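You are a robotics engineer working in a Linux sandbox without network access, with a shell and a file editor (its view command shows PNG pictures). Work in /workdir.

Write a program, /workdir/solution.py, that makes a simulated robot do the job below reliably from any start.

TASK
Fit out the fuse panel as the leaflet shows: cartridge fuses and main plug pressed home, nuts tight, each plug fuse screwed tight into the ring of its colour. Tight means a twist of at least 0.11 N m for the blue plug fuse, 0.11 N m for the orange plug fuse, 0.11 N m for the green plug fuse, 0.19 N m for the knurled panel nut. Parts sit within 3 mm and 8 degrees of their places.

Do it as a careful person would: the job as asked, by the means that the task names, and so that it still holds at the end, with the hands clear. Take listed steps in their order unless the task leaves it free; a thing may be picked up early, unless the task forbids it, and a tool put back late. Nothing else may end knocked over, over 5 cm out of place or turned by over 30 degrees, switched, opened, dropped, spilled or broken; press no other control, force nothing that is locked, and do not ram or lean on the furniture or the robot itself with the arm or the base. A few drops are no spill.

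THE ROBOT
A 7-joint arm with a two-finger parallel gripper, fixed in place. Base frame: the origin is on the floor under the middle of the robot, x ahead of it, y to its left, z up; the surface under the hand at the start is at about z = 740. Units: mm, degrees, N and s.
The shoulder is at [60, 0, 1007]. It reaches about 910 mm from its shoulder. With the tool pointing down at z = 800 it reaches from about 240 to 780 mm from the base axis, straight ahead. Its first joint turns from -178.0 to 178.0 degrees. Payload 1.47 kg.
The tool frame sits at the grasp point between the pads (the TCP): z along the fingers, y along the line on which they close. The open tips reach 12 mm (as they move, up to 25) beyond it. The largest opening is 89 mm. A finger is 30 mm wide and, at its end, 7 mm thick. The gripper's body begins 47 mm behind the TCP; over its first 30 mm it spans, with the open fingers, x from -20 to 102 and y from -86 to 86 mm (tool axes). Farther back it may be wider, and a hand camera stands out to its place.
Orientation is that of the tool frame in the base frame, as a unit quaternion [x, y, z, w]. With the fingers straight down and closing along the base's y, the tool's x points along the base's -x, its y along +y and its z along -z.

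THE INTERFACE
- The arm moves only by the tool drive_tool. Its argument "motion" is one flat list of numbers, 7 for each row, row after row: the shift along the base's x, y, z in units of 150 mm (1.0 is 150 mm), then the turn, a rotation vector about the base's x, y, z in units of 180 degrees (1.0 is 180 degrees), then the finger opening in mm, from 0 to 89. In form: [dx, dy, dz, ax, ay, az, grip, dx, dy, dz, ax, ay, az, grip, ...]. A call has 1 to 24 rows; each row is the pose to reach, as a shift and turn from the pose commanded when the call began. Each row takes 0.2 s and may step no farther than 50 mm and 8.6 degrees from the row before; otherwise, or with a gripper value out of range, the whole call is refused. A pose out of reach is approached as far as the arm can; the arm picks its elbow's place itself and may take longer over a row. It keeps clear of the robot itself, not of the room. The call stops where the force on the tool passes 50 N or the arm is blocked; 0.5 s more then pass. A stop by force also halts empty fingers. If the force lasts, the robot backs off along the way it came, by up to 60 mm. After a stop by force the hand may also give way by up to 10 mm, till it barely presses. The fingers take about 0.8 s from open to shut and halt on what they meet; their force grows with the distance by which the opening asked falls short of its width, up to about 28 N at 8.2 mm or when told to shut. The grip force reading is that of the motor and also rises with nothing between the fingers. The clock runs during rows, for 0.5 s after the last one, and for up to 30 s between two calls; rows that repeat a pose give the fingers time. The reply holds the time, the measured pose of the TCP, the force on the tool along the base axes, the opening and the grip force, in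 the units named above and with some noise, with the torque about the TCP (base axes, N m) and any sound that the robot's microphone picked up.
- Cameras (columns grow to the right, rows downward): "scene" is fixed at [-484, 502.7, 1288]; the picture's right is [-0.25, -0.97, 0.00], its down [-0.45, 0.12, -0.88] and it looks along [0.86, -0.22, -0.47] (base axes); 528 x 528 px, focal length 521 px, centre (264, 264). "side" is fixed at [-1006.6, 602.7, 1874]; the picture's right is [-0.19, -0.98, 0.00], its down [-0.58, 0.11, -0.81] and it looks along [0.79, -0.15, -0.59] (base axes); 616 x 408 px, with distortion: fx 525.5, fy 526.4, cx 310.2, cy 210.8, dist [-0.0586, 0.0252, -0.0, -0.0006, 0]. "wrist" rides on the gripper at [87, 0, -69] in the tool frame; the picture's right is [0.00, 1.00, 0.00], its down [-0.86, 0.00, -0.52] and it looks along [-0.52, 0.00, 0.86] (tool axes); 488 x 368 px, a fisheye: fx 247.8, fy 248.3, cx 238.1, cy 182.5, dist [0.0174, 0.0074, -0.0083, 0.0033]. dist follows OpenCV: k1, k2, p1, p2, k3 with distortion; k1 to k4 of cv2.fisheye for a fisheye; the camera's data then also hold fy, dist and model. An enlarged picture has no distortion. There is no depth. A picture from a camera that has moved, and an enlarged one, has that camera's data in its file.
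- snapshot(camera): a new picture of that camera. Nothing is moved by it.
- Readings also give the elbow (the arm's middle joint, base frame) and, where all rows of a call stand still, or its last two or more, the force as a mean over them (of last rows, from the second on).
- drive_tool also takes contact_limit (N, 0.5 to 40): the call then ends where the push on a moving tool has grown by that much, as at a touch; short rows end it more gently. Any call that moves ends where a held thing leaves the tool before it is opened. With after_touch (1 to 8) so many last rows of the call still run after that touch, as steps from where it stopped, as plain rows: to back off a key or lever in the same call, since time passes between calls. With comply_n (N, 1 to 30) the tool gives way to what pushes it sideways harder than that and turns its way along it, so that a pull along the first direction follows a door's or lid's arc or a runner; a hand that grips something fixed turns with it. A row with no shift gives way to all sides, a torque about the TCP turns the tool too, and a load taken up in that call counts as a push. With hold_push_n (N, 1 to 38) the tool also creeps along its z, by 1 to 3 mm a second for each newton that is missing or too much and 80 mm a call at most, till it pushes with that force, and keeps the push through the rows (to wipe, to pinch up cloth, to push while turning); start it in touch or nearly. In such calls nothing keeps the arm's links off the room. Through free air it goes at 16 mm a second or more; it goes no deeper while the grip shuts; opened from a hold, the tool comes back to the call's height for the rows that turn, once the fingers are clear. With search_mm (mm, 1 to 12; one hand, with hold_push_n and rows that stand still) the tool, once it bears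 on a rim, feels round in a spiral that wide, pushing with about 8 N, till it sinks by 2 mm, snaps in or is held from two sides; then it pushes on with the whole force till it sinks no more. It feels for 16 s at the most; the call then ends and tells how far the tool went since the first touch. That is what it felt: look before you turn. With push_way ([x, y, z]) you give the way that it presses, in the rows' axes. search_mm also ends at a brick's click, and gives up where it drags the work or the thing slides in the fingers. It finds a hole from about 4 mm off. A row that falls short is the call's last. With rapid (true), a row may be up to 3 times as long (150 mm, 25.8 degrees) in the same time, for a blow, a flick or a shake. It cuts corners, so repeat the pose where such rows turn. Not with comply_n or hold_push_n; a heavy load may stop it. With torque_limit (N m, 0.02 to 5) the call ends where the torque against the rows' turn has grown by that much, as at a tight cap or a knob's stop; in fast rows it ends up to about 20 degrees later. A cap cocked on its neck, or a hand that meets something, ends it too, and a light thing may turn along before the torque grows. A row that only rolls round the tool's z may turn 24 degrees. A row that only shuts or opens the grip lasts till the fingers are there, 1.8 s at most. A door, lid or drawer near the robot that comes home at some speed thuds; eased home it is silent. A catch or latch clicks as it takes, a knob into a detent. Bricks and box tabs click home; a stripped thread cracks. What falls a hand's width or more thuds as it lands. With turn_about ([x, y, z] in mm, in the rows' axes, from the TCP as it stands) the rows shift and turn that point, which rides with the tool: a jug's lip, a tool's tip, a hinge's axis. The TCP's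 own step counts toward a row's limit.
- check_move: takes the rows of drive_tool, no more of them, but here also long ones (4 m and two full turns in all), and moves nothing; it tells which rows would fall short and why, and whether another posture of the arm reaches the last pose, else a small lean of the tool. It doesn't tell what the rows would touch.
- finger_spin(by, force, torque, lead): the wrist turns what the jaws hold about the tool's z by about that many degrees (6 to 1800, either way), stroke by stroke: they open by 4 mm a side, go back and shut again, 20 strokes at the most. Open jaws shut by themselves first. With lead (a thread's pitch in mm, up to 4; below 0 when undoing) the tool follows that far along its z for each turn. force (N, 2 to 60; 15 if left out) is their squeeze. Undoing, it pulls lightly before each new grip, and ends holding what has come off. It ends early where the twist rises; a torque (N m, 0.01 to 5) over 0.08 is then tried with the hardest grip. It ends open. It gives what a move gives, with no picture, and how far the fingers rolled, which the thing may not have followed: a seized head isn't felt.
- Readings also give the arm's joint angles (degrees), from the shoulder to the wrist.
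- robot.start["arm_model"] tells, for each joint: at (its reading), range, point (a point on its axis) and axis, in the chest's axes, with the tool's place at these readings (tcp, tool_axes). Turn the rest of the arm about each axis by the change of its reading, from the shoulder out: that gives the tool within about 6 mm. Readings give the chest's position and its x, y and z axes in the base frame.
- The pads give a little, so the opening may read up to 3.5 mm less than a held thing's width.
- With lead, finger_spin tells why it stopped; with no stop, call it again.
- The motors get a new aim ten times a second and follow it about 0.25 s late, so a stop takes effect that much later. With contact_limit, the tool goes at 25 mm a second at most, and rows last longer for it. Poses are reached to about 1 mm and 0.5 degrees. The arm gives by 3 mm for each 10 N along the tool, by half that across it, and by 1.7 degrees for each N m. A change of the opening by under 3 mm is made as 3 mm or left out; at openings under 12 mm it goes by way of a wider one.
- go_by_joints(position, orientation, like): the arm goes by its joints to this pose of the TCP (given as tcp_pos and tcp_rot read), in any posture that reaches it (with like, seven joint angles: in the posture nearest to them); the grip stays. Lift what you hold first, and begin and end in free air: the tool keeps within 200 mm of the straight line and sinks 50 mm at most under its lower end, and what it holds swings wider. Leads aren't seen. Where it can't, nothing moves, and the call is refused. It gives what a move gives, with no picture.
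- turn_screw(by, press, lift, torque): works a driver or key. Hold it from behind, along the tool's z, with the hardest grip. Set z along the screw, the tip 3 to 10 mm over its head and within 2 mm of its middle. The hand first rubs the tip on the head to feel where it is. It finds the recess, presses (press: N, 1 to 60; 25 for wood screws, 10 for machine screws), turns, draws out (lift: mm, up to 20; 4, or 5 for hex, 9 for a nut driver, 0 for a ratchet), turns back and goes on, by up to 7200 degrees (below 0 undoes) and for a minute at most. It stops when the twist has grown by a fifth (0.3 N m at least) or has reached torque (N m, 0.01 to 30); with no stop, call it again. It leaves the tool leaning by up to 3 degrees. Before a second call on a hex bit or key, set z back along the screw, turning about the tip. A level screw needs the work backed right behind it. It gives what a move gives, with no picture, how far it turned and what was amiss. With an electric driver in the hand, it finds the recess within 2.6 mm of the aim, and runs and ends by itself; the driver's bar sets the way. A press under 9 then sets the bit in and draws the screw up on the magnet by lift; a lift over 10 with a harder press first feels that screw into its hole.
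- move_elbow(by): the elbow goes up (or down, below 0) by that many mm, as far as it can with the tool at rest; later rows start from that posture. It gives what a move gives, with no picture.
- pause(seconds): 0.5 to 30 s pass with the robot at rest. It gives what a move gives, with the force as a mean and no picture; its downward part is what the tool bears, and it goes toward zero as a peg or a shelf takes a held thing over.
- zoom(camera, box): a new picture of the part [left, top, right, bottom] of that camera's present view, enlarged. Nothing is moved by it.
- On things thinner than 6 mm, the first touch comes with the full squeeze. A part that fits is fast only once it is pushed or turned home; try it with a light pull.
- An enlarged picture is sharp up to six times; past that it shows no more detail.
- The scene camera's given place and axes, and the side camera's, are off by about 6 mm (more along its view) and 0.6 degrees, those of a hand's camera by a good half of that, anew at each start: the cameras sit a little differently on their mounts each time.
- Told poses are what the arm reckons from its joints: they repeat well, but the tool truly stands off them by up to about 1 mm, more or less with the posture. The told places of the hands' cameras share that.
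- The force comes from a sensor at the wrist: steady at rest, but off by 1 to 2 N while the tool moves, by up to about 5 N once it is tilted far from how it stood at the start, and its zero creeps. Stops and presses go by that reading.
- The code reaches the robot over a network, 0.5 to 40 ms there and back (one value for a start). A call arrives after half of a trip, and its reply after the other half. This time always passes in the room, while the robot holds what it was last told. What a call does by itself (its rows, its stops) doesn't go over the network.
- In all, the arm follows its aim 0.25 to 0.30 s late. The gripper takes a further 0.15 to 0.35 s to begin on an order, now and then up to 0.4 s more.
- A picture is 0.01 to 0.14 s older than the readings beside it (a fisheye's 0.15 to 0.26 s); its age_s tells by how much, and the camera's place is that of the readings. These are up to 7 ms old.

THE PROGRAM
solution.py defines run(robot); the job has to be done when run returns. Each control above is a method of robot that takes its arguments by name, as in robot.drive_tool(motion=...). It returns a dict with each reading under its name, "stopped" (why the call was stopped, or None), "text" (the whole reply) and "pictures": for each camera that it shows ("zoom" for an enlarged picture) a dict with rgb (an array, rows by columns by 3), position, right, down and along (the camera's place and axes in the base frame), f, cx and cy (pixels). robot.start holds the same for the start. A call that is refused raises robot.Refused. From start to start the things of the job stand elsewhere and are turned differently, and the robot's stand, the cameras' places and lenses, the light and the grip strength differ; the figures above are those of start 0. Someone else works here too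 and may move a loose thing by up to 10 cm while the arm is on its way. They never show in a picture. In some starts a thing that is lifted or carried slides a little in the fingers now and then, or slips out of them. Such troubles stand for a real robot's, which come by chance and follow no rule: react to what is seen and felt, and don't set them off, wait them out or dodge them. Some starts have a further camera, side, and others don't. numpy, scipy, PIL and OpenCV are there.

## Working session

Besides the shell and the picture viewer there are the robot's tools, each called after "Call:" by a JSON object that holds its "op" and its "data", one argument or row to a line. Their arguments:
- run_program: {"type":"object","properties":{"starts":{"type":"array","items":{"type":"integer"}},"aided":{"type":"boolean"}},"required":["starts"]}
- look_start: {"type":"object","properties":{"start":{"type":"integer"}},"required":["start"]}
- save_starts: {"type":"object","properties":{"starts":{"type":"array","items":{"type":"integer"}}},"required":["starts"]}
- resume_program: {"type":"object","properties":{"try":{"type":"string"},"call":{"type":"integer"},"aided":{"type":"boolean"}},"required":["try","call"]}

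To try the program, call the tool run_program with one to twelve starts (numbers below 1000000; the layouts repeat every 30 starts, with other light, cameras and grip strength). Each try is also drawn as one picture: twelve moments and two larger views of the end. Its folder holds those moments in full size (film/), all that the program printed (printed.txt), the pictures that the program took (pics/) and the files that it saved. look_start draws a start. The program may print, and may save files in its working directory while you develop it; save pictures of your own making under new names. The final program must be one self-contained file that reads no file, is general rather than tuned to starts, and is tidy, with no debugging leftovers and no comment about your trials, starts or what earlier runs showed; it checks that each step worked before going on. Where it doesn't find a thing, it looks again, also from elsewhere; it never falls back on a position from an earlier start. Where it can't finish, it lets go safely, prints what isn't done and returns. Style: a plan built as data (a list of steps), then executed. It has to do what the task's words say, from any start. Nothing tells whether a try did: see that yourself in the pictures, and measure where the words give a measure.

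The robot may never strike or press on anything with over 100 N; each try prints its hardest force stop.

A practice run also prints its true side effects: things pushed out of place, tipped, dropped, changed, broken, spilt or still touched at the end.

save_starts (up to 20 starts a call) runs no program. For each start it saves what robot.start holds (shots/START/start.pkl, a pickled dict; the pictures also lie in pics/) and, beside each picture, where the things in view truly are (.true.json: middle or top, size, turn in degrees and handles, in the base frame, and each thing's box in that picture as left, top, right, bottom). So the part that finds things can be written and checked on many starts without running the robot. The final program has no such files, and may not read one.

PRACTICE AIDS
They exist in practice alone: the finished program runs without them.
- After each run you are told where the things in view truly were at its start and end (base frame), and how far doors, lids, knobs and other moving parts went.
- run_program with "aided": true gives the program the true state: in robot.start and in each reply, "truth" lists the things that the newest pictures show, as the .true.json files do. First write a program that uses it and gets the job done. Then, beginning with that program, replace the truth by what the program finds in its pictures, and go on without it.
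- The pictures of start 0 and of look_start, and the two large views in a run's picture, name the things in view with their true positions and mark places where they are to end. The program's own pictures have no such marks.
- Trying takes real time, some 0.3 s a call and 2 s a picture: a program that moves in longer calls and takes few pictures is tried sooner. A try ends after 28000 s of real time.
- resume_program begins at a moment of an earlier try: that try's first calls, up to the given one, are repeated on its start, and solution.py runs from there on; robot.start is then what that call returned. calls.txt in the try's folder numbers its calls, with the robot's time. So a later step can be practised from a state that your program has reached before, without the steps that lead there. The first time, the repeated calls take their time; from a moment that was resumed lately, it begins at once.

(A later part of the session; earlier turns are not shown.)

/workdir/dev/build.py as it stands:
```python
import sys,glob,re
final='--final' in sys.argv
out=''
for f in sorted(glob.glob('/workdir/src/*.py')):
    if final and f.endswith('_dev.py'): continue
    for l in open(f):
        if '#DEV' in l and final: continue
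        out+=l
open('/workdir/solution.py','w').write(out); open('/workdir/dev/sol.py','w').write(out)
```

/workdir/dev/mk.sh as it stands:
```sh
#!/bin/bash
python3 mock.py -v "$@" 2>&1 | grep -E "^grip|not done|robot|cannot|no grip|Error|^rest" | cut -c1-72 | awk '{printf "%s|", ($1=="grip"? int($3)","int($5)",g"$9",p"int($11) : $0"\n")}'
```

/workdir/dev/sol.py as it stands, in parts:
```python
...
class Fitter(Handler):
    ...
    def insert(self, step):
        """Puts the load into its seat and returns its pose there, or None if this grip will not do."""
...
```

View /workdir/pics/t.png

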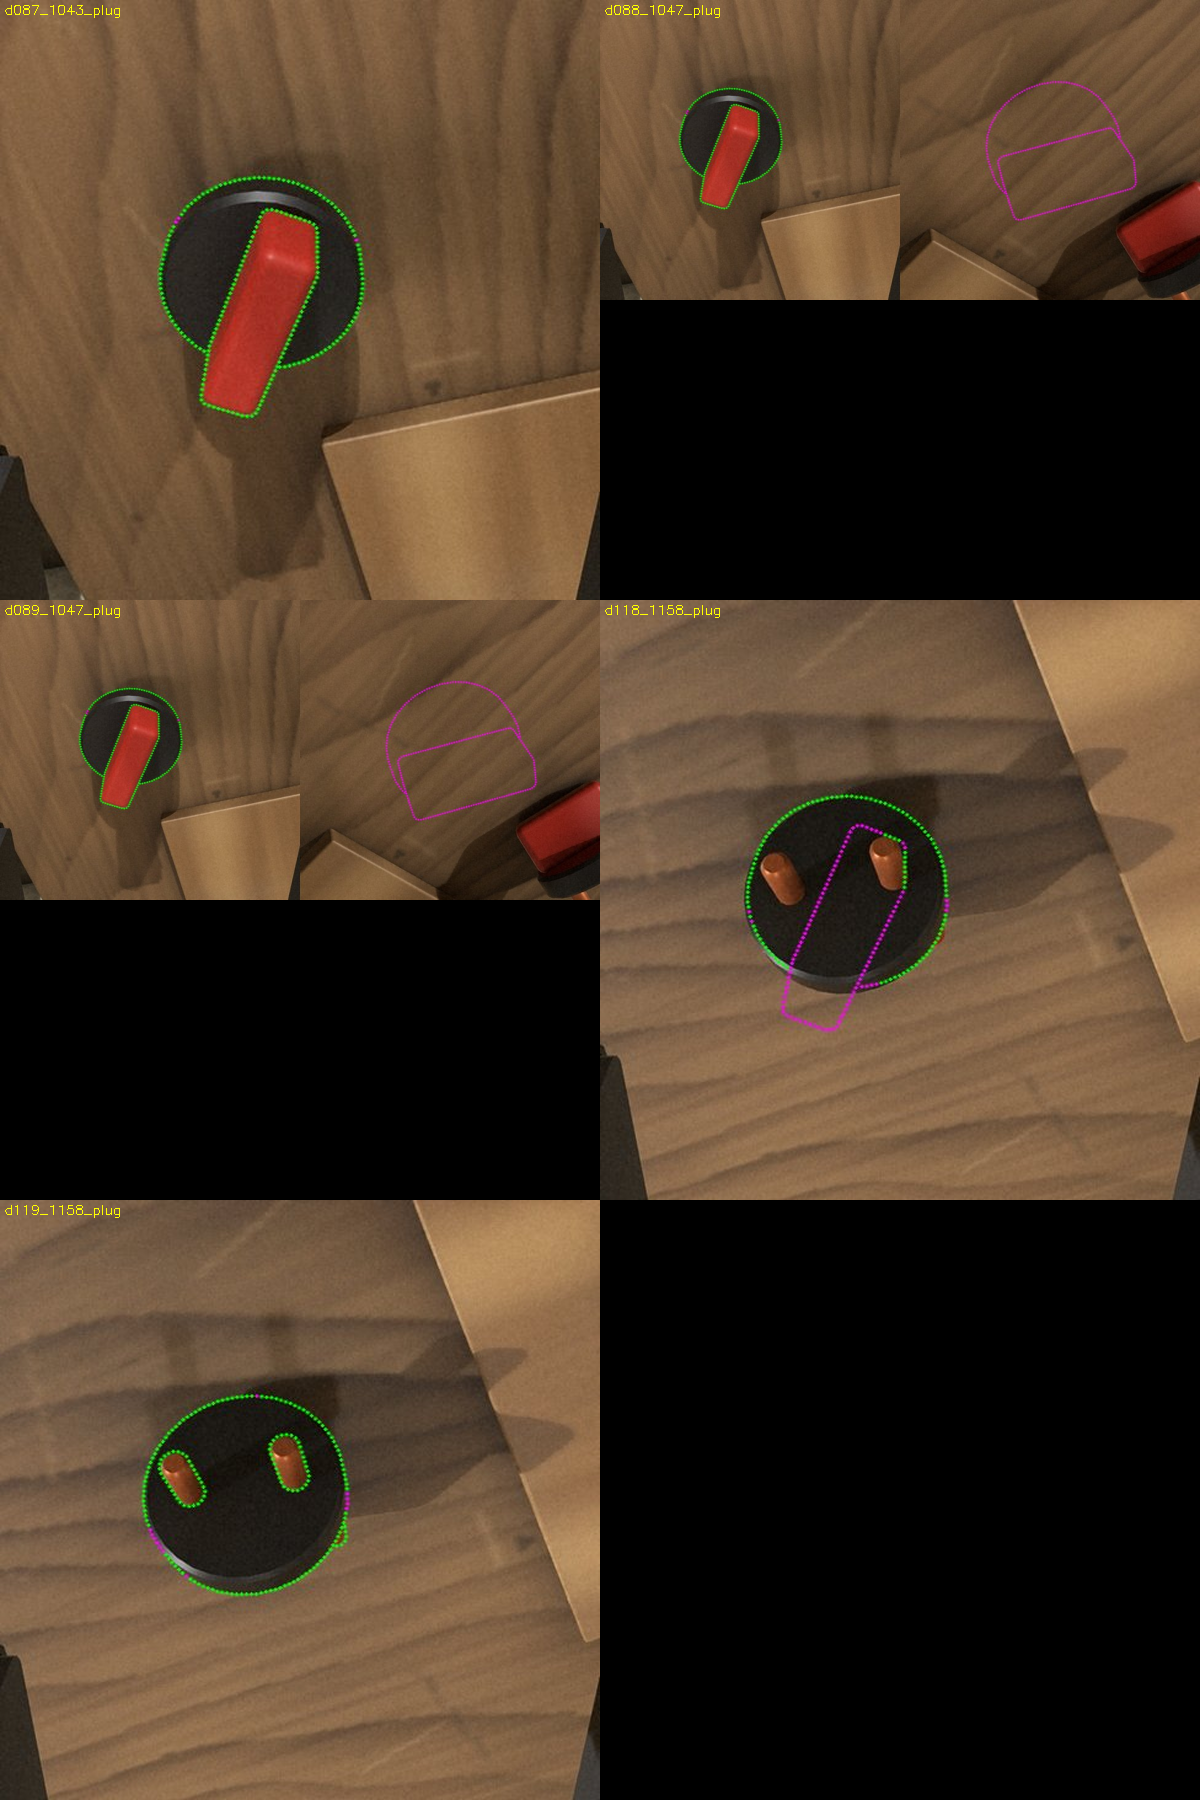

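```bash
cd /workdir; cat > /tmp/e1.py <<'EOF'
import sys; sys.path.insert(0,'/workdir/dev'); from ed import sub
sub('c', """    for pose in guesses[:1] + [pose for _, pose in sorted(rough, key=lambda entry: -entry[0])[:4]]:
""", """    for pose in guesses[:1] + [pose for _, pose in sorted(rough, key=lambda entry: -entry[0])[:12]]:
        if len(fine) >= 5 and max(quality for *_, quality in fine) > 0.7:
            break
""")
EOF
python3 /tmp/e1.py; python3 dev/build.py; cd dev; timeout 500 bash mk.sh 0 2>&1 | tail -15
```

```text
19,-4,g16,p90|5,-4,g16,p90|1,0,g16,p0|-13,-13,g16,p0|-11,-13,g16,p0|16,-7,g16,p20|-1,-12,g16,p0|7,-7,g16,p10|-12,-12,g16,p0|1,0,g16,p0|start 0 robot 878 calls 459 pics 92 cpu 28
|
```

Call:
{"op": "run_program", "data": {
  "starts": [50,51,52,53,54,55,56,57,58,59]
}}

```text
start 50: the program ran to its end; ended at 1087 s after 678 calls; force stops 0; side effects: none; picture: runs/042_start50/film.png
truly, at the start (base frame, mm): panel cover middle [347.0, 79.0, 751.0], turned -92.0 degrees; cartridge fuse middle [426.0, 323.0, 761.0], turned -87.0 degrees; cartridge fuse middle [473.0, 325.0, 761.0], turned -87.0 degrees; knurled panel nut middle [289.0, 289.0, 747.0], turned -107.0 degrees; knurled panel nut middle [447.0, 496.0, 747.0], turned -85.0 degrees; blue plug fuse middle [291.0, -216.0, 758.0], turned -157.0 degrees; orange plug fuse middle [616.0, -297.0, 758.0], turned -67.0 degrees; green plug fuse middle [561.0, -210.0, 758.0], turned 58.0 degrees; blue plug fuse middle [560.0, -132.0, 758.0], turned 54.0 degrees; main plug middle [643.0, 331.0, 758.0], turned 25.0 degrees; fuse parts board middle [455.0, 324.0, 752.0], turned -87.0 degrees; green mailer right inner wall middle [408.0, 603.0, 741.0], turned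 to -0.0 degrees (shut 90.0, open 0.0); green mailer right wall top middle [408.0, 638.0, 741.0], turned to -0.0 degrees (shut 90.0, open 0.0); green mailer right front ear middle [325.0, 688.0, 741.0], turned to -0.0 degrees (shut 90.0, open 0.0); green mailer right outer wall middle [408.0, 674.0, 741.0], turned to -0.0 degrees (shut 90.0, open 0.0); projector bulb carton middle [580.0, 540.0, 749.0], turned -86.0 degrees
truly, at the end (base frame, mm): panel cover middle [526.0, 71.0, 785.0], turned -90.0 degrees; cartridge fuse middle [551.0, 168.0, 763.0], turned -90.0 degrees; cartridge fuse middle [499.0, 169.0, 763.0], turned 90.0 degrees; knurled panel nut middle [525.0, 208.0, 784.0], turned 36.0 degrees; knurled panel nut middle [525.0, -66.0, 784.0], turned -118.0 degrees; blue plug fuse middle [557.0, 36.0, 775.0], turned 128.0 degrees; orange plug fuse middle [557.0, -19.0, 775.0], turned 159.0 degrees; green plug fuse middle [493.0, 36.0, 775.0], turned 26.0 degrees; blue plug fuse middle [493.0, -19.0, 775.0], turned 16.0 degrees; main plug middle [525.0, 116.0, 785.0], turned 90.0 degrees; fuse panel middle [525.0, 71.0, 763.0], turned -90.0 degrees; fuse parts board middle [455.0, 324.0, 752.0], turned -87.0 degrees; drilled fuse block middle [450.0, -180.0, 751.0], turned -90.0 degrees; fuse panel leaflet middle [768.0, 43.0, 873.0], turned -91.0 degrees
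truly, parts that move: green mailer right inner wall turns from 90 (shut) to 0 (open) degrees: -0 at the start, -0 to -0 on the way, -0 at the end; green mailer right wall top turns from 90 (shut) to 0 (open) degrees: -0 at the start, -0 to -0 on the way, -0 at the end; green mailer right front ear turns from 90 (shut) to 0 (open) degrees: -0 at the start, -0 to -0 on the way, -0 at the end; green mailer right outer wall turns from 90 (shut) to 0 (open) degrees: -0 at the start, -0 to -0 on the way, -0 at the end; green mailer right back ear turns from 90 (shut) to 0 (open) degrees: 0 at the start, 0 to 0 on the way, 0 at the end
done: cartridge fuse 1
done: cartridge fuse 2
done: cover
done: nut 1
done: nut 2
done: plug fuse 1
done: plug fuse 2
done: plug fuse 3
done: plug fuse 4
done: main plug

start 51: the program ran to its end; ended at 1200 s after 747 calls; force stops 0; side effects: none; picture: runs/042_start51/film.png
truly, at the start (base frame, mm): panel cover middle [339.0, 301.0, 751.0], turned -44.0 degrees; cartridge fuse middle [213.0, 524.0, 761.0], turned -45.0 degrees; cartridge fuse middle [247.0, 558.0, 761.0], turned -45.0 degrees; knurled panel nut middle [267.0, 688.0, 747.0], turned 48.0 degrees; knurled panel nut middle [254.0, 465.0, 752.0], turned 48.0 degrees; blue plug fuse middle [664.0, 101.0, 758.0], turned -87.0 degrees; orange plug fuse middle [515.0, 76.0, 758.0], turned -70.0 degrees; green plug fuse middle [452.0, 110.0, 758.0], turned 142.0 degrees; blue plug fuse middle [684.0, 273.0, 758.0], turned -84.0 degrees; main plug middle [107.0, 467.0, 762.0], turned -17.0 degrees; drilled fuse block middle [587.0, 191.0, 751.0], turned -45.0 degrees; fuse panel middle [463.0, 421.0, 763.0], turned -45.0 degrees
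truly, at the end (base frame, mm): panel cover middle [463.0, 421.0, 785.0], turned -45.0 degrees; cartridge fuse middle [413.0, 508.0, 763.0], turned -45.0 degrees; cartridge fuse middle [377.0, 470.0, 763.0], turned 135.0 degrees; knurled panel nut middle [366.0, 517.0, 784.0], turned -139.0 degrees; knurled panel nut middle [561.0, 324.0, 784.0], turned 57.0 degrees; blue plug fuse middle [505.0, 334.0, 775.0], turned 126.0 degrees; orange plug fuse middle [550.0, 379.0, 775.0], turned -48.0 degrees; green plug fuse middle [466.0, 373.0, 775.0], turned 150.0 degrees; blue plug fuse middle [511.0, 418.0, 775.0], turned -66.0 degrees; main plug middle [432.0, 452.0, 785.0], turned -45.0 degrees; fuse panel middle [463.0, 420.0, 763.0], turned -45.0 degrees; fuse parts board middle [233.0, 545.0, 752.0], turned -45.0 degrees; drilled fuse block middle [587.0, 191.0, 751.0], turned -45.0 degrees; fuse panel leaflet middle [625.0, 561.0, 873.0], turned -40.0 degrees
truly, parts that move: green mailer right inner wall turns from 90 (shut) to 0 (open) degrees: -0 at the start, -0 to -0 on the way, -0 at the end; green mailer right wall top turns from 90 (shut) to 0 (open) degrees: -0 at the start, -0 to -0 on the way, -0 at the end; green mailer right outer wall turns from 90 (shut) to 0 (open) degrees: -0 at the start, -0 to -0 on the way, -0 at the end; green mailer right front ear turns from 90 (shut) to 0 (open) degrees: -0 at the start, -0 to -0 on the way, -0 at the end; green mailer right back ear turns from 90 (shut) to 0 (open) degrees: 0 at the start, 0 to 0 on the way, 0 at the end; green mailer right lid wing turns from 90 (shut) to 0 (open) degrees: 0 at the start, 0 to 0 on the way, 0 at the end
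done: cartridge fuse 1
done: cartridge fuse 2
done: cover
done: nut 1
nut 2: the nut did not come up well
nut 2: the nut did not come up well
done: nut 2
done: plug fuse 1
done: plug fuse 2
done: plug fuse 3
done: plug fuse 4
done: main plug

start 52: the program ran to its end; ended at 955 s after 602 calls; force stops 0; side effects: none; picture: runs/042_start52/film.png
truly, at the start (base frame, mm): panel cover middle [376.0, 186.0, 751.0], turned -43.0 degrees; cartridge fuse middle [279.0, 480.0, 761.0], turned -32.0 degrees; cartridge fuse middle [304.0, 520.0, 761.0], turned -32.0 degrees; knurled panel nut middle [360.0, 504.0, 755.0], turned -73.0 degrees; knurled panel nut middle [197.0, 432.0, 755.0], turned 39.0 degrees; blue plug fuse middle [583.0, -31.0, 758.0], turned 58.0 degrees; orange plug fuse middle [520.0, 4.0, 758.0], turned 69.0 degrees; green plug fuse middle [752.0, 55.0, 758.0], turned -137.0 degrees; blue plug fuse middle [704.0, 183.0, 758.0], turned 80.0 degrees; main plug middle [169.0, 313.0, 762.0], turned -156.0 degrees; fuse parts board middle [294.0, 504.0, 752.0], turned -32.0 degrees; fuse panel middle [499.0, 315.0, 763.0], turned -45.0 degrees; green mailer right inner wall middle [39.0, 609.0, 741.0], turned to -0.0 degrees (shut 90.0, open 0.0)
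truly, at the end (base frame, mm): panel cover middle [498.0, 314.0, 785.0], turned -45.0 degrees; cartridge fuse middle [411.0, 364.0, 763.0], turned -45.0 degrees; cartridge fuse middle [447.0, 402.0, 763.0], turned -45.0 degrees; knurled panel nut middle [595.0, 217.0, 784.0], turned -65.0 degrees; knurled panel nut middle [401.0, 411.0, 784.0], turned -175.0 degrees; blue plug fuse middle [545.0, 312.0, 775.0], turned -78.0 degrees; orange plug fuse middle [584.0, 273.0, 775.0], turned 72.0 degrees; green plug fuse middle [500.0, 267.0, 775.0], turned 63.0 degrees; blue plug fuse middle [539.0, 228.0, 775.0], turned -18.0 degrees; main plug middle [466.0, 346.0, 785.0], turned -45.0 degrees; fuse panel middle [498.0, 314.0, 763.0], turned -45.0 degrees; fuse parts board middle [294.0, 504.0, 752.0], turned -32.0 degrees; drilled fuse block middle [622.0, 85.0, 751.0], turned -45.0 degrees; fuse panel leaflet middle [729.0, 396.0, 873.0], turned -53.0 degrees
truly, parts that move: green mailer right inner wall turns from 90 (shut) to 0 (open) degrees: -0 at the start, -0 to -0 on the way, -0 at the end; green mailer right wall top turns from 90 (shut) to 0 (open) degrees: -0 at the start, -0 to -0 on the way, -0 at the end; green mailer right outer wall turns from 90 (shut) to 0 (open) degrees: -0 at the start, -0 to -0 on the way, -0 at the end; green mailer right back ear turns from 90 (shut) to 0 (open) degrees: 0 at the start, 0 to 0 on the way, 0 at the end; green mailer right front ear turns from 90 (shut) to 0 (open) degrees: -0 at the start, -0 to -0 on the way, -0 at the end
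done: cartridge fuse 1
done: cartridge fuse 2
done: cover
done: nut 1
done: nut 2
done: plug fuse 1
done: plug fuse 2
done: plug fuse 3
done: plug fuse 4
done: main plug

start 53: the program ran to its end; ended at 973 s after 621 calls; force stops 0; side effects: none; picture: runs/042_start53/film.png
truly, at the start (base frame, mm): panel cover middle [337.0, 235.0, 751.0], turned -40.0 degrees; cartridge fuse middle [206.0, 482.0, 761.0], turned -39.0 degrees; cartridge fuse middle [236.0, 519.0, 761.0], turned -39.0 degrees; knurled panel nut middle [84.0, 526.0, 747.0], turned -70.0 degrees; knurled panel nut middle [113.0, 374.0, 747.0], turned 60.0 degrees; blue plug fuse middle [453.0, 61.0, 758.0], turned 9.0 degrees; orange plug fuse middle [524.0, 28.0, 758.0], turned -146.0 degrees; green plug fuse middle [681.0, 233.0, 758.0], turned 92.0 degrees; blue plug fuse middle [722.0, 128.0, 758.0], turned 119.0 degrees; main plug middle [175.0, 612.0, 761.0], turned -103.0 degrees; fuse parts board middle [225.0, 504.0, 752.0], turned -39.0 degrees; green mailer right inner wall middle [3.0, 644.0, 741.0], turned to -0.0 degrees (shut 90.0, open 0.0); projector bulb carton middle [170.0, 721.0, 749.0], turned -41.0 degrees; green mailer right wall top middle [-21.0, 669.0, 741.0], turned to -0.0 degrees (shut 90.0, open 0.0); fuse panel middle [463.0, 350.0, 763.0], turned -45.0 degrees
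truly, at the end (base frame, mm): panel cover middle [464.0, 350.0, 785.0], turned -45.0 degrees; cartridge fuse middle [377.0, 400.0, 763.0], turned 135.0 degrees; cartridge fuse middle [413.0, 437.0, 763.0], turned -45.0 degrees; knurled panel nut middle [560.0, 253.0, 784.0], turned 73.0 degrees; knurled panel nut middle [367.0, 447.0, 784.0], turned 172.0 degrees; blue plug fuse middle [504.0, 263.0, 775.0], turned 17.0 degrees; orange plug fuse middle [549.0, 308.0, 775.0], turned -138.0 degrees; green plug fuse middle [465.0, 302.0, 775.0], turned -43.0 degrees; blue plug fuse middle [511.0, 347.0, 775.0], turned -17.0 degrees; main plug middle [432.0, 382.0, 785.0], turned 135.0 degrees; fuse panel middle [463.0, 350.0, 763.0], turned -45.0 degrees; fuse parts board middle [225.0, 505.0, 752.0], turned -39.0 degrees; drilled fuse block middle [587.0, 120.0, 751.0], turned -45.0 degrees; fuse panel leaflet middle [587.0, 553.0, 873.0], turned -58.0 degrees
truly, parts that move: green mailer right inner wall turns from 90 (shut) to 0 (open) degrees: -0 at the start, -0 to -0 on the way, -0 at the end; green mailer right wall top turns from 90 (shut) to 0 (open) degrees: -0 at the start, -0 to -0 on the way, -0 at the end; green mailer right outer wall turns from 90 (shut) to 0 (open) degrees: -0 at the start, -0 to -0 on the way, -0 at the end; green mailer right front ear turns from 90 (shut) to 0 (open) degrees: -0 at the start, -0 to -0 on the way, -0 at the end; green mailer right back ear turns from 90 (shut) to 0 (open) degrees: 0 at the start, 0 to 0 on the way, 0 at the end
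done: cartridge fuse 1
done: cartridge fuse 2
done: cover
done: nut 1
done: nut 2
done: plug fuse 1
done: plug fuse 2
done: plug fuse 3
done: plug fuse 4
done: main plug

start 54: the program ran to its end; ended at 1087 s after 678 calls; force stops 0; side effects: none; picture: runs/042_start54/film.png
truly, at the start (base frame, mm): panel cover middle [302.0, 344.0, 751.0], turned -39.0 degrees; cartridge fuse middle [180.0, 574.0, 761.0], turned -47.0 degrees; cartridge fuse middle [215.0, 606.0, 761.0], turned -47.0 degrees; knurled panel nut middle [322.0, 603.0, 752.0], turned -144.0 degrees; knurled panel nut middle [383.0, 661.0, 747.0], turned 18.0 degrees; blue plug fuse middle [642.0, 175.0, 758.0], turned -157.0 degrees; orange plug fuse middle [452.0, 192.0, 758.0], turned 47.0 degrees; green plug fuse middle [614.0, 335.0, 758.0], turned -155.0 degrees; blue plug fuse middle [499.0, 92.0, 758.0], turned 84.0 degrees; main plug middle [270.0, 743.0, 762.0], turned -101.0 degrees; fuse panel middle [428.0, 456.0, 763.0], turned -45.0 degrees; fuse parts board middle [201.0, 593.0, 752.0], turned -47.0 degrees
truly, at the end (base frame, mm): panel cover middle [427.0, 456.0, 785.0], turned -45.0 degrees; cartridge fuse middle [340.0, 507.0, 763.0], turned 135.0 degrees; cartridge fuse middle [377.0, 543.0, 763.0], turned -45.0 degrees; knurled panel nut middle [524.0, 358.0, 784.0], turned -94.0 degrees; knurled panel nut middle [331.0, 553.0, 784.0], turned 139.0 degrees; blue plug fuse middle [468.0, 369.0, 775.0], turned 55.0 degrees; orange plug fuse middle [513.0, 414.0, 775.0], turned 49.0 degrees; green plug fuse middle [429.0, 408.0, 775.0], turned -163.0 degrees; blue plug fuse middle [475.0, 453.0, 775.0], turned -31.0 degrees; main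 plug middle [396.0, 488.0, 785.0], turned -45.0 degrees; fuse panel middle [427.0, 456.0, 763.0], turned -45.0 degrees; fuse parts board middle [201.0, 594.0, 752.0], turned -47.0 degrees; drilled fuse block middle [552.0, 226.0, 751.0], turned -45.0 degrees; fuse panel leaflet middle [646.0, 534.0, 873.0], turned -44.0 degrees
truly, parts that move: green mailer right inner wall turns from 90 (shut) to 0 (open) degrees: -0 at the start, -0 to -0 on the way, -0 at the end; green mailer right wall top turns from 90 (shut) to 0 (open) degrees: -0 at the start, -0 to -0 on the way, -0 at the end; green mailer right outer wall turns from 90 (shut) to 0 (open) degrees: -0 at the start, -0 to -0 on the way, -0 at the end; green mailer right front ear turns from 90 (shut) to 0 (open) degrees: -0 at the start, -0 to -0 on the way, -0 at the end; green mailer right back ear turns from 90 (shut) to 0 (open) degrees: 0 at the start, 0 to 0 on the way, 0 at the end
done: cartridge fuse 1
done: cartridge fuse 2
done: cover
done: nut 1
done: nut 2
done: plug fuse 1
done: plug fuse 2
done: plug fuse 3
done: plug fuse 4
done: main plug

start 55: the program ran to its end; ended at 1141 s after 752 calls; force stops 0; side effects: none; picture: runs/042_start55/film.png
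truly, at the start (base frame, mm): panel cover middle [345.0, 314.0, 751.0], turned -44.0 degrees; cartridge fuse middle [218.0, 533.0, 761.0], turned -45.0 degrees; cartridge fuse middle [251.0, 567.0, 761.0], turned -45.0 degrees; knurled panel nut middle [350.0, 720.0, 747.0], turned 20.0 degrees; knurled panel nut middle [149.0, 415.0, 747.0], turned -126.0 degrees; blue plug fuse middle [652.0, 289.0, 758.0], turned 89.0 degrees; orange plug fuse middle [776.0, 240.0, 758.0], turned 106.0 degrees; green plug fuse middle [597.0, 15.0, 758.0], turned 156.0 degrees; blue plug fuse middle [491.0, 73.0, 755.0], turned 116.0 degrees; main plug middle [70.0, 546.0, 762.0], turned -170.0 degrees; fuse parts board middle [238.0, 554.0, 752.0], turned -45.0 degrees; fuse panel middle [463.0, 421.0, 763.0], turned -45.0 degrees; fuse panel leaflet middle [625.0, 566.0, 873.0], turned -43.0 degrees
truly, at the end (base frame, mm): panel cover middle [463.0, 421.0, 785.0], turned -45.0 degrees; cartridge fuse middle [376.0, 471.0, 763.0], turned -45.0 degrees; cartridge fuse middle [412.0, 508.0, 763.0], turned -45.0 degrees; knurled panel nut middle [560.0, 324.0, 784.0], turned 64.0 degrees; knurled panel nut middle [366.0, 517.0, 784.0], turned 3.0 degrees; blue plug fuse middle [510.0, 418.0, 775.0], turned -32.0 degrees; orange plug fuse middle [549.0, 379.0, 775.0], turned -58.0 degrees; green plug fuse middle [465.0, 373.0, 775.0], turned -7.0 degrees; blue plug fuse middle [504.0, 334.0, 775.0], turned 45.0 degrees; main plug middle [431.0, 453.0, 785.0], turned 135.0 degrees; fuse panel middle [463.0, 420.0, 763.0], turned -45.0 degrees; fuse parts board middle [240.0, 556.0, 752.0], turned -45.0 degrees; drilled fuse block middle [560.0, 163.0, 751.0], turned -56.0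 degrees; fuse panel leaflet middle [625.0, 566.0, 873.0], turned -43.0 degrees
truly, parts that move: green mailer right inner wall turns from 90 (shut) to 0 (open) degrees: -0 at the start, -0 to -0 on the way, -0 at the end; green mailer right wall top turns from 90 (shut) to 0 (open) degrees: -0 at the start, -0 to -0 on the way, -0 at the end; green mailer right outer wall turns from 90 (shut) to 0 (open) degrees: -0 at the start, -0 to -0 on the way, -0 at the end; green mailer right front ear turns from 90 (shut) to 0 (open) degrees: -0 at the start, -0 to -0 on the way, -0 at the end; green mailer right back ear turns from 90 (shut) to 0 (open) degrees: 0 at the start, 0 to 0 on the way, 0 at the end; green mailer right lid wing turns from 90 (shut) to 0 (open) degrees: 0 at the start, 0 to 0 on the way, 0 at the end
done: cartridge fuse 1
cartridge fuse 2: the cartridge fuse is not pressed home
done: cartridge fuse 2
done: cover
done: nut 1
done: nut 2
done: plug fuse 1
done: plug fuse 2
done: plug fuse 3
done: plug fuse 4
done: main plug

start 56: the program ran to its end; ended at 1335 s after 849 calls; force stops 0; side effects: none; picture: runs/042_start56/film.png
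truly, at the start (base frame, mm): panel cover middle [365.0, 367.0, 751.0], turned -44.0 degrees; cartridge fuse middle [216.0, 601.0, 761.0], turned -47.0 degrees; cartridge fuse middle [251.0, 634.0, 761.0], turned -47.0 degrees; knurled panel nut middle [367.0, 645.0, 752.0], turned 39.0 degrees; knurled panel nut middle [337.0, 782.0, 747.0], turned -135.0 degrees; blue plug fuse middle [707.0, 239.0, 758.0], turned 10.0 degrees; orange plug fuse middle [655.0, 355.0, 758.0], turned 169.0 degrees; green plug fuse middle [583.0, 126.0, 758.0], turned 134.0 degrees; blue plug fuse middle [564.0, 67.0, 758.0], turned -22.0 degrees; main plug middle [111.0, 651.0, 762.0], turned -129.0 degrees; fuse parts board middle [237.0, 621.0, 752.0], turned -47.0 degrees; fuse panel middle [463.0, 491.0, 763.0], turned -45.0 degrees
truly, at the end (base frame, mm): panel cover middle [463.0, 492.0, 785.0], turned -45.0 degrees; cartridge fuse middle [376.0, 542.0, 763.0], turned 135.0 degrees; cartridge fuse middle [413.0, 579.0, 763.0], turned -45.0 degrees; knurled panel nut middle [559.0, 394.0, 784.0], turned 112.0 degrees; knurled panel nut middle [367.0, 589.0, 784.0], turned -131.0 degrees; blue plug fuse middle [503.0, 405.0, 775.0], turned -148.0 degrees; orange plug fuse middle [549.0, 450.0, 775.0], turned -132.0 degrees; green plug fuse middle [465.0, 444.0, 775.0], turned -21.0 degrees; blue plug fuse middle [510.0, 489.0, 775.0], turned -142.0 degrees; main plug middle [431.0, 523.0, 785.0], turned 135.0 degrees; fuse panel middle [463.0, 491.0, 763.0], turned -45.0 degrees; fuse parts board middle [238.0, 622.0, 752.0], turned -47.0 degrees; drilled fuse block middle [587.0, 262.0, 751.0], turned -45.0 degrees; fuse panel leaflet middle [662.0, 623.0, 873.0],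 turned -59.0 degrees
truly, parts that move: green mailer right inner wall turns from 90 (shut) to 0 (open) degrees: -0 at the start, -0 to -0 on the way, -0 at the end; green mailer right wall top turns from 90 (shut) to 0 (open) degrees: -0 at the start, -0 to -0 on the way, -0 at the end; green mailer right outer wall turns from 90 (shut) to 0 (open) degrees: -0 at the start, -0 to -0 on the way, -0 at the end; green mailer right front ear turns from 90 (shut) to 0 (open) degrees: -0 at the start, -0 to -0 on the way, -0 at the end; green mailer right lid wing turns from 90 (shut) to 0 (open) degrees: 0 at the start, 0 to 0 on the way, 0 at the end; green mailer right back ear turns from 90 (shut) to 0 (open) degrees: 0 at the start, 0 to 0 on the way, 0 at the end
done: cartridge fuse 1
done: cartridge fuse 2
done: cover
done: nut 1
nut 2: no grip takes the nut to its seat
done: nut 2
done: plug fuse 1
plug fuse 2: the arm did not get there (stopped in row 11: the held thing left the tool; the commanded pose is now the measured one)
done: plug fuse 2
done: plug fuse 3
done: plug fuse 4
done: main plug

start 57: the program ran to its end; ended at 1222 s after 761 calls; force stops 0; side effects: none; picture: runs/042_start57/film.png
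truly, at the start (base frame, mm): panel cover middle [458.0, 249.0, 751.0], turned -39.0 degrees; cartridge fuse middle [329.0, 498.0, 761.0], turned -43.0 degrees; cartridge fuse middle [361.0, 533.0, 761.0], turned -43.0 degrees; knurled panel nut middle [232.0, 405.0, 747.0], turned 42.0 degrees; knurled panel nut middle [295.0, 659.0, 747.0], turned -20.0 degrees; blue plug fuse middle [725.0, 28.0, 758.0], turned 35.0 degrees; orange plug fuse middle [768.0, 91.0, 758.0], turned 92.0 degrees; green plug fuse middle [678.0, -17.0, 758.0], turned 155.0 degrees; blue plug fuse middle [745.0, 271.0, 758.0], turned -56.0 degrees; main plug middle [340.0, 649.0, 758.0], turned -53.0 degrees
truly, at the end (base frame, mm): panel cover middle [570.0, 384.0, 785.0], turned -46.0 degrees; cartridge fuse middle [482.0, 436.0, 763.0], turned -45.0 degrees; cartridge fuse middle [519.0, 473.0, 763.0], turned -45.0 degrees; knurled panel nut middle [473.0, 482.0, 784.0], turned -155.0 degrees; knurled panel nut middle [666.0, 288.0, 784.0], turned 161.0 degrees; blue plug fuse middle [610.0, 299.0, 775.0], turned -117.0 degrees; orange plug fuse middle [655.0, 344.0, 775.0], turned -68.0 degrees; green plug fuse middle [571.0, 338.0, 775.0], turned 27.0 degrees; blue plug fuse middle [617.0, 383.0, 775.0], turned 50.0 degrees; main plug middle [538.0, 417.0, 785.0], turned -45.0 degrees; fuse panel middle [569.0, 385.0, 763.0], turned -45.0 degrees; fuse parts board middle [350.0, 520.0, 752.0], turned -43.0 degrees; drilled fuse block middle [693.0, 156.0, 751.0], turned -45.0 degrees; fuse panel leaflet middle [741.0, 564.0, 873.0], turned -52.0 degrees
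truly, parts that move: green mailer right inner wall turns from 90 (shut) to 0 (open) degrees: -0 at the start, -0 to -0 on the way, -0 at the end; green mailer right wall top turns from 90 (shut) to 0 (open) degrees: -0 at the start, -0 to -0 on the way, -0 at the end; green mailer right outer wall turns from 90 (shut) to 0 (open) degrees: -0 at the start, -0 to -0 on the way, -0 at the end; green mailer right front ear turns from 90 (shut) to 0 (open) degrees: -0 at the start, -0 to -0 on the way, -0 at the end; green mailer right back ear turns from 90 (shut) to 0 (open) degrees: 0 at the start, 0 to 0 on the way, 0 at the end; green mailer right lid wing turns from 90 (shut) to 0 (open) degrees: 0 at the start, 0 to 0 on the way, 0 at the end; green mailer tuck flap turns from 90 (shut) to 0 (open) degrees: -0 at the start, -0 to -0 on the way, -0 at the end
done: cartridge fuse 1
done: cartridge fuse 2
cover: the cover is no longer where it was
cover: the arm did not get there (stopped in row 7: the held thing left the tool; the commanded pose is now the measured one)
done: cover
done: nut 1
done: nut 2
done: plug fuse 1
done: plug fuse 2
done: plug fuse 3
done: plug fuse 4
done: main plug

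start 58: the program ran to its end; ended at 1038 s after 639 calls; force stops 0; side effects: none; picture: runs/042_start58/film.png
truly, at the start (base frame, mm): panel cover middle [301.0, 350.0, 751.0], turned -47.0 degrees; cartridge fuse middle [177.0, 553.0, 761.0], turned -46.0 degrees; cartridge fuse middle [211.0, 586.0, 761.0], turned -46.0 degrees; knurled panel nut middle [48.0, 607.0, 747.0], turned 126.0 degrees; knurled panel nut middle [417.0, 751.0, 747.0], turned 36.0 degrees; blue plug fuse middle [444.0, 170.0, 758.0], turned -46.0 degrees; orange plug fuse middle [476.0, 103.0, 758.0], turned 84.0 degrees; green plug fuse middle [703.0, 239.0, 758.0], turned 51.0 degrees; blue plug fuse middle [659.0, 304.0, 758.0], turned 113.0 degrees; main plug middle [176.0, 696.0, 762.0], turned 28.0 degrees; fuse panel middle [428.0, 456.0, 763.0], turned -45.0 degrees; drilled fuse block middle [552.0, 226.0, 751.0], turned -45.0 degrees; fuse panel leaflet middle [636.0, 562.0, 873.0], turned -49.0 degrees; fuse parts board middle [198.0, 573.0, 752.0], turned -46.0 degrees
truly, at the end (base frame, mm): panel cover middle [427.0, 456.0, 785.0], turned -45.0 degrees; cartridge fuse middle [340.0, 506.0, 763.0], turned 135.0 degrees; cartridge fuse middle [377.0, 543.0, 763.0], turned -45.0 degrees; knurled panel nut middle [331.0, 553.0, 784.0], turned -78.0 degrees; knurled panel nut middle [524.0, 358.0, 784.0], turned 136.0 degrees; blue plug fuse middle [475.0, 453.0, 775.0], turned 2.0 degrees; orange plug fuse middle [513.0, 414.0, 775.0], turned 83.0 degrees; green plug fuse middle [429.0, 408.0, 775.0], turned -82.0 degrees; blue plug fuse middle [468.0, 369.0, 775.0], turned 100.0 degrees; main plug middle [396.0, 488.0, 785.0], turned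 -45.0 degrees; fuse panel middle [427.0, 456.0, 763.0], turned -45.0 degrees; fuse parts board middle [199.0, 574.0, 752.0], turned -46.0 degrees; drilled fuse block middle [552.0, 226.0, 751.0], turned -45.0 degrees; fuse panel leaflet middle [636.0, 562.0, 873.0], turned -49.0 degrees
truly, parts that move: green mailer right inner wall turns from 90 (shut) to 0 (open) degrees: -0 at the start, -0 to -0 on the way, -0 at the end; green mailer right wall top turns from 90 (shut) to 0 (open) degrees: -0 at the start, -0 to -0 on the way, -0 at the end; green mailer right outer wall turns from 90 (shut) to 0 (open) degrees: -0 at the start, -0 to -0 on the way, -0 at the end; green mailer right back ear turns from 90 (shut) to 0 (open) degrees: 0 at the start, 0 to 0 on the way, 0 at the end; green mailer right front ear turns from 90 (shut) to 0 (open) degrees: -0 at the start, -0 to -0 on the way, -0 at the end; green mailer right lid wing turns from 90 (shut) to 0 (open) degrees: 0 at the start, 0 to 0 on the way, 0 at the end
done: cartridge fuse 1
done: cartridge fuse 2
done: cover
done: nut 1
nut 2: the fingers did not close on the part
done: nut 2
done: plug fuse 1
done: plug fuse 2
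done: plug fuse 3
done: plug fuse 4
done: main plug

start 59: the program ran to its end; ended at 961 s after 609 calls; force stops 0; side effects: none; picture: runs/042_start59/film.png
truly, at the start (base frame, mm): panel cover middle [453.0, -12.0, 751.0], turned -89.0 degrees; cartridge fuse middle [536.0, 215.0, 761.0], turned -90.0 degrees; cartridge fuse middle [584.0, 215.0, 761.0], turned -90.0 degrees; knurled panel nut middle [705.0, 274.0, 747.0], turned 47.0 degrees; knurled panel nut middle [404.0, 254.0, 747.0], turned -37.0 degrees; blue plug fuse middle [558.0, -351.0, 758.0], turned 4.0 degrees; orange plug fuse middle [503.0, -383.0, 758.0], turned 179.0 degrees; green plug fuse middle [430.0, -257.0, 758.0], turned -28.0 degrees; blue plug fuse middle [620.0, -390.0, 758.0], turned 164.0 degrees; main plug middle [506.0, 360.0, 762.0], turned 42.0 degrees; fuse parts board middle [565.0, 215.0, 752.0], turned -90.0 degrees; fuse panel middle [625.0, -30.0, 763.0], turned -90.0 degrees
truly, at the end (base frame, mm): panel cover middle [626.0, -30.0, 785.0], turned -90.0 degrees; cartridge fuse middle [651.0, 68.0, 763.0], turned -90.0 degrees; cartridge fuse middle [599.0, 67.0, 763.0], turned -90.0 degrees; knurled panel nut middle [625.0, -167.0, 784.0], turned 129.0 degrees; knurled panel nut middle [625.0, 107.0, 784.0], turned 116.0 degrees; blue plug fuse middle [657.0, -65.0, 775.0], turned -104.0 degrees; orange plug fuse middle [657.0, -120.0, 775.0], turned 28.0 degrees; green plug fuse middle [593.0, -65.0, 775.0], turned -40.0 degrees; blue plug fuse middle [593.0, -120.0, 775.0], turned -2.0 degrees; main plug middle [625.0, 15.0, 785.0], turned -90.0 degrees; fuse panel middle [625.0, -30.0, 763.0], turned -90.0 degrees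; fuse parts board middle [565.0, 215.0, 752.0], turned -90.0 degrees; drilled fuse block middle [596.0, -278.0, 751.0], turned -92.0 degrees; fuse panel leaflet middle [841.0, -14.0, 873.0], turned -95.0 degrees
truly, parts that move: green mailer right inner wall turns from 90 (shut) to 0 (open) degrees: -0 at the start, -0 to -0 on the way, -0 at the end; green mailer right wall top turns from 90 (shut) to 0 (open) degrees: -0 at the start, -0 to -0 on the way, -0 at the end; green mailer right outer wall turns from 90 (shut) to 0 (open) degrees: -0 at the start, -0 to -0 on the way, -0 at the end; green mailer right front ear turns from 90 (shut) to 0 (open) degrees: -0 at the start, -0 to -0 on the way, -0 at the end; green mailer right lid wing turns from 90 (shut) to 0 (open) degrees: 0 at the start, 0 to 0 on the way, 0 at the end; green mailer right back ear turns from 90 (shut) to 0 (open) degrees: 0 at the start, 0 to 0 on the way, 0 at the end
done: cartridge fuse 1
done: cartridge fuse 2
done: cover
done: nut 1
done: nut 2
done: plug fuse 1
done: plug fuse 2
done: plug fuse 3
done: plug fuse 4
done: main plug
```

```bash
cd /workdir; python3 dev/stats.py 042 | tail -30; for s in 51 55 56 57 58; do echo "--- $s"; grep -e "=====" -e ">> [a-z ]*[0-9]*:" runs/042_start$s/log.txt | grep -v done | cut -c1-60 | tr '\n' ';'; echo; done
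```

```text
  felt 6.1 | 5.6 | -0.3 | 6.5 | 7.4 | 5.1 | 4.8 | 5.4 | 4.9 | 8.9
  sits max [0.92 0.56 1.51]
042_start53 t 967/1645 strokes 28 maxF 7.5 insp q [0.61 0.7  0.7 ]
  tw n1 n19 0.26 max0.31 | n2 n6 0.28 max0.30 | p1 n5 0.18 max0.19 | p2 n3 0.18 max0.19 | p3 n3 0.18 max0.19 | p4 n3 0.18 max0.19
  felt 6.0 | 5.8 | 0.3 | 8.9 | 8.0 | 5.6 | 6.3 | 6.7 | 6.3 | 8.8
  sits max [0.63 0.94 1.3 ]
042_start54 t 1081/1834 strokes 27 maxF 5.2 insp q [0.66 0.68 0.68]
  tw n1 n14 0.26 max0.31 | n2 n10 0.27 max0.29 | p1 n5 0.18 max0.19 | p2 n3 0.17 max0.19 | p3 n3 0.18 max0.20 | p4 n4 0.17 max0.19
  felt 5.5 | 7.2 | -0.4 | 6.2 | 6.7 | 5.0 | 4.8 | 4.7 | 5.4 | 8.4
  sits max [0.85 0.68 1.92]
042_start55 t 1136/1954 strokes 28 maxF 4.1 insp q [0.59 0.68 0.7 ]
  tw n1 n9 0.26 max0.29 | n2 n19 0.26 max0.30 | p1 n4 0.18 max0.20 | p2 n3 0.18 max0.20 | p3 n3 0.18 max0.20 | p4 n6 0.18 max0.20
  felt 5.2 | 6.9 5.2 | -0.4 | 7.9 | 7.2 | 5.6 | 5.1 | 4.8 | 15.8 15.9 14.8 14.2 5.3 | 17.1 13.8
  sits max [1.88 1.62 1.3 ]
042_start56 t 1329/2100 strokes 28 maxF 5.9 insp q [0.   0.11 0.65]
  tw n1 n15 0.30 max0.35 | n2 n7 0.26 max0.27 | p1 n3 0.18 max0.20 | p2 n3 0.19 max0.20 | p3 n3 0.19 max0.20 | p4 n3 0.18 max0.19
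  felt 5.6 | 5.6 | -0.2 | 6.8 | 8.1 | 14.2 14.4 14.8 5.6 | 4.2 | 5.4 | 5.0 | 10.7
  sits max [0.92 1.14 1.73]
042_start57 t 1215/2081 strokes 27 maxF 7.7 insp q [0.59 0.64 0.65]
  tw n1 n5 0.26 max0.28 | n2 n7 0.26 max0.30 | p1 n3 0.18 max0.20 | p2 n4 0.18 max0.20 | p3 n4 0.18 max0.20 | p4 n3 0.19 max0.21
  felt 5.9 | 5.5 | 0.1 | 9.8 10.0 7.3 7.4 | 7.3 | 5.7 | 5.3 | 5.1 | 6.1 | 9.5
  sits max [0.83 1.04 1.12]
042_start58 t 1031/1779 strokes 26 maxF 5.3 insp q [0.12 0.67 0.68]
  tw n1 n8 0.26 max0.27 | n2 n5 0.28 max0.31 | p1 n3 0.18 max0.20 | p2 n3 0.18 max0.20 | p3 n3 0.17 max0.19 | p4 n3 0.18 max0.19
  felt 6.2 | 5.9 | -0.2 | 7.5 | 7.6 | 5.0 | 5.0 | 5.5 | 4.6 | 11.2
  sits max [1.43 0.9  1.19]
042_start59 t 955/1701 strokes 28 maxF 5.5 insp q [0.66 0.7  0.73]
  tw n1 n9 0.26 max0.29 | n2 n12 0.27 max0.29 | p1 n5 0.18 max0.19 | p2 n4 0.18 max0.20 | p3 n3 0.18 max0.19 | p4 n4 0.17 max0.18
  felt 5.8 | 5.7 | -0.0 | 7.8 | 7.5 | 5.1 | 6.2 | 5.7 | 5.5 | 8.8
  sits max [1.28 1.02 0.76]
--- 51
0/0 ===== cartridge fuse 1 0;115/217 ===== cartridge fuse 2 0;172/296 ===== cover 0;212/354 ===== nut 1 0;415/757 ===== nut 2 0;509/873 >> nut 2: the nut did not come up well;509/873 ===== nut 2 1;559/933 >> nut 2: the nut did not come up well;559/933 ===== nut 2 2;762/1281 ===== plug fuse 1 0;848/1400 ===== plug fuse 2 0;938/1518 ===== plug fuse 3 0;1027/1658 ===== plug fuse 4 0;1126/1792 ===== main plug 0;
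--- 55
0/0 ===== cartridge fuse 1 0;111/224 ===== cartridge fuse 2 0;162/301 >> cartridge fuse 2: the cartridge fuse is not press;162/301 ===== cartridge fuse 2 1;249/431 ===== cover 0;288/486 ===== nut 1 0;460/870 ===== nut 2 0;662/1255 ===== plug fuse 1 0;745/1373 ===== plug fuse 2 0;842/1507 ===== plug fuse 3 0;938/1657 ===== plug fuse 4 0;1069/1847 ===== main plug 0;
--- 56
0/0 ===== cartridge fuse 1 0;108/202 ===== cartridge fuse 2 0;165/285 ===== cover 0;203/341 ===== nut 1 0;409/759 ===== nut 2 0;542/930 >> nut 2: no grip takes the nut to its seat;542/930 ===== nut 2 1;834/1404 ===== plug fuse 1 0;951/1566 ===== plug fuse 2 0;974/1597 >> plug fuse 2: the arm did not get there (stopped ;974/1597 ===== plug fuse 2 1;1091/1770 ===== plug fuse 3 0;1173/1883 ===== plug fuse 4 0;1270/2005 ===== main plug 0;
--- 57
0/0 ===== cartridge fuse 1 0;108/208 ===== cartridge fuse 2 0;159/309 ===== cover 0;170/325 >> cover: the cover is no longer where it was;170/325 ===== cover 1;226/400 >> cover: the arm did not get there (stopped in row ;226/400 ===== cover 2;303/515 ===== nut 1 0;495/956 ===== nut 2 0;662/1293 ===== plug fuse 1 0;763/1434 ===== plug fuse 2 0;863/1574 ===== plug fuse 3 0;962/1728 ===== plug fuse 4 0;1058/1865 ===== main plug 0;
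--- 58
0/0 ===== cartridge fuse 1 0;114/226 ===== cartridge fuse 2 0;172/325 ===== cover 0;211/382 ===== nut 1 0;385/778 ===== nut 2 0;403/800 >> nut 2: the fingers did not close on the part;403/800 ===== nut 2 1;603/1148 ===== plug fuse 1 0;695/1279 ===== plug fuse 2 0;785/1409 ===== plug fuse 3 0;883/1539 ===== plug fuse 4 0;970/1675 ===== main plug 0;
```

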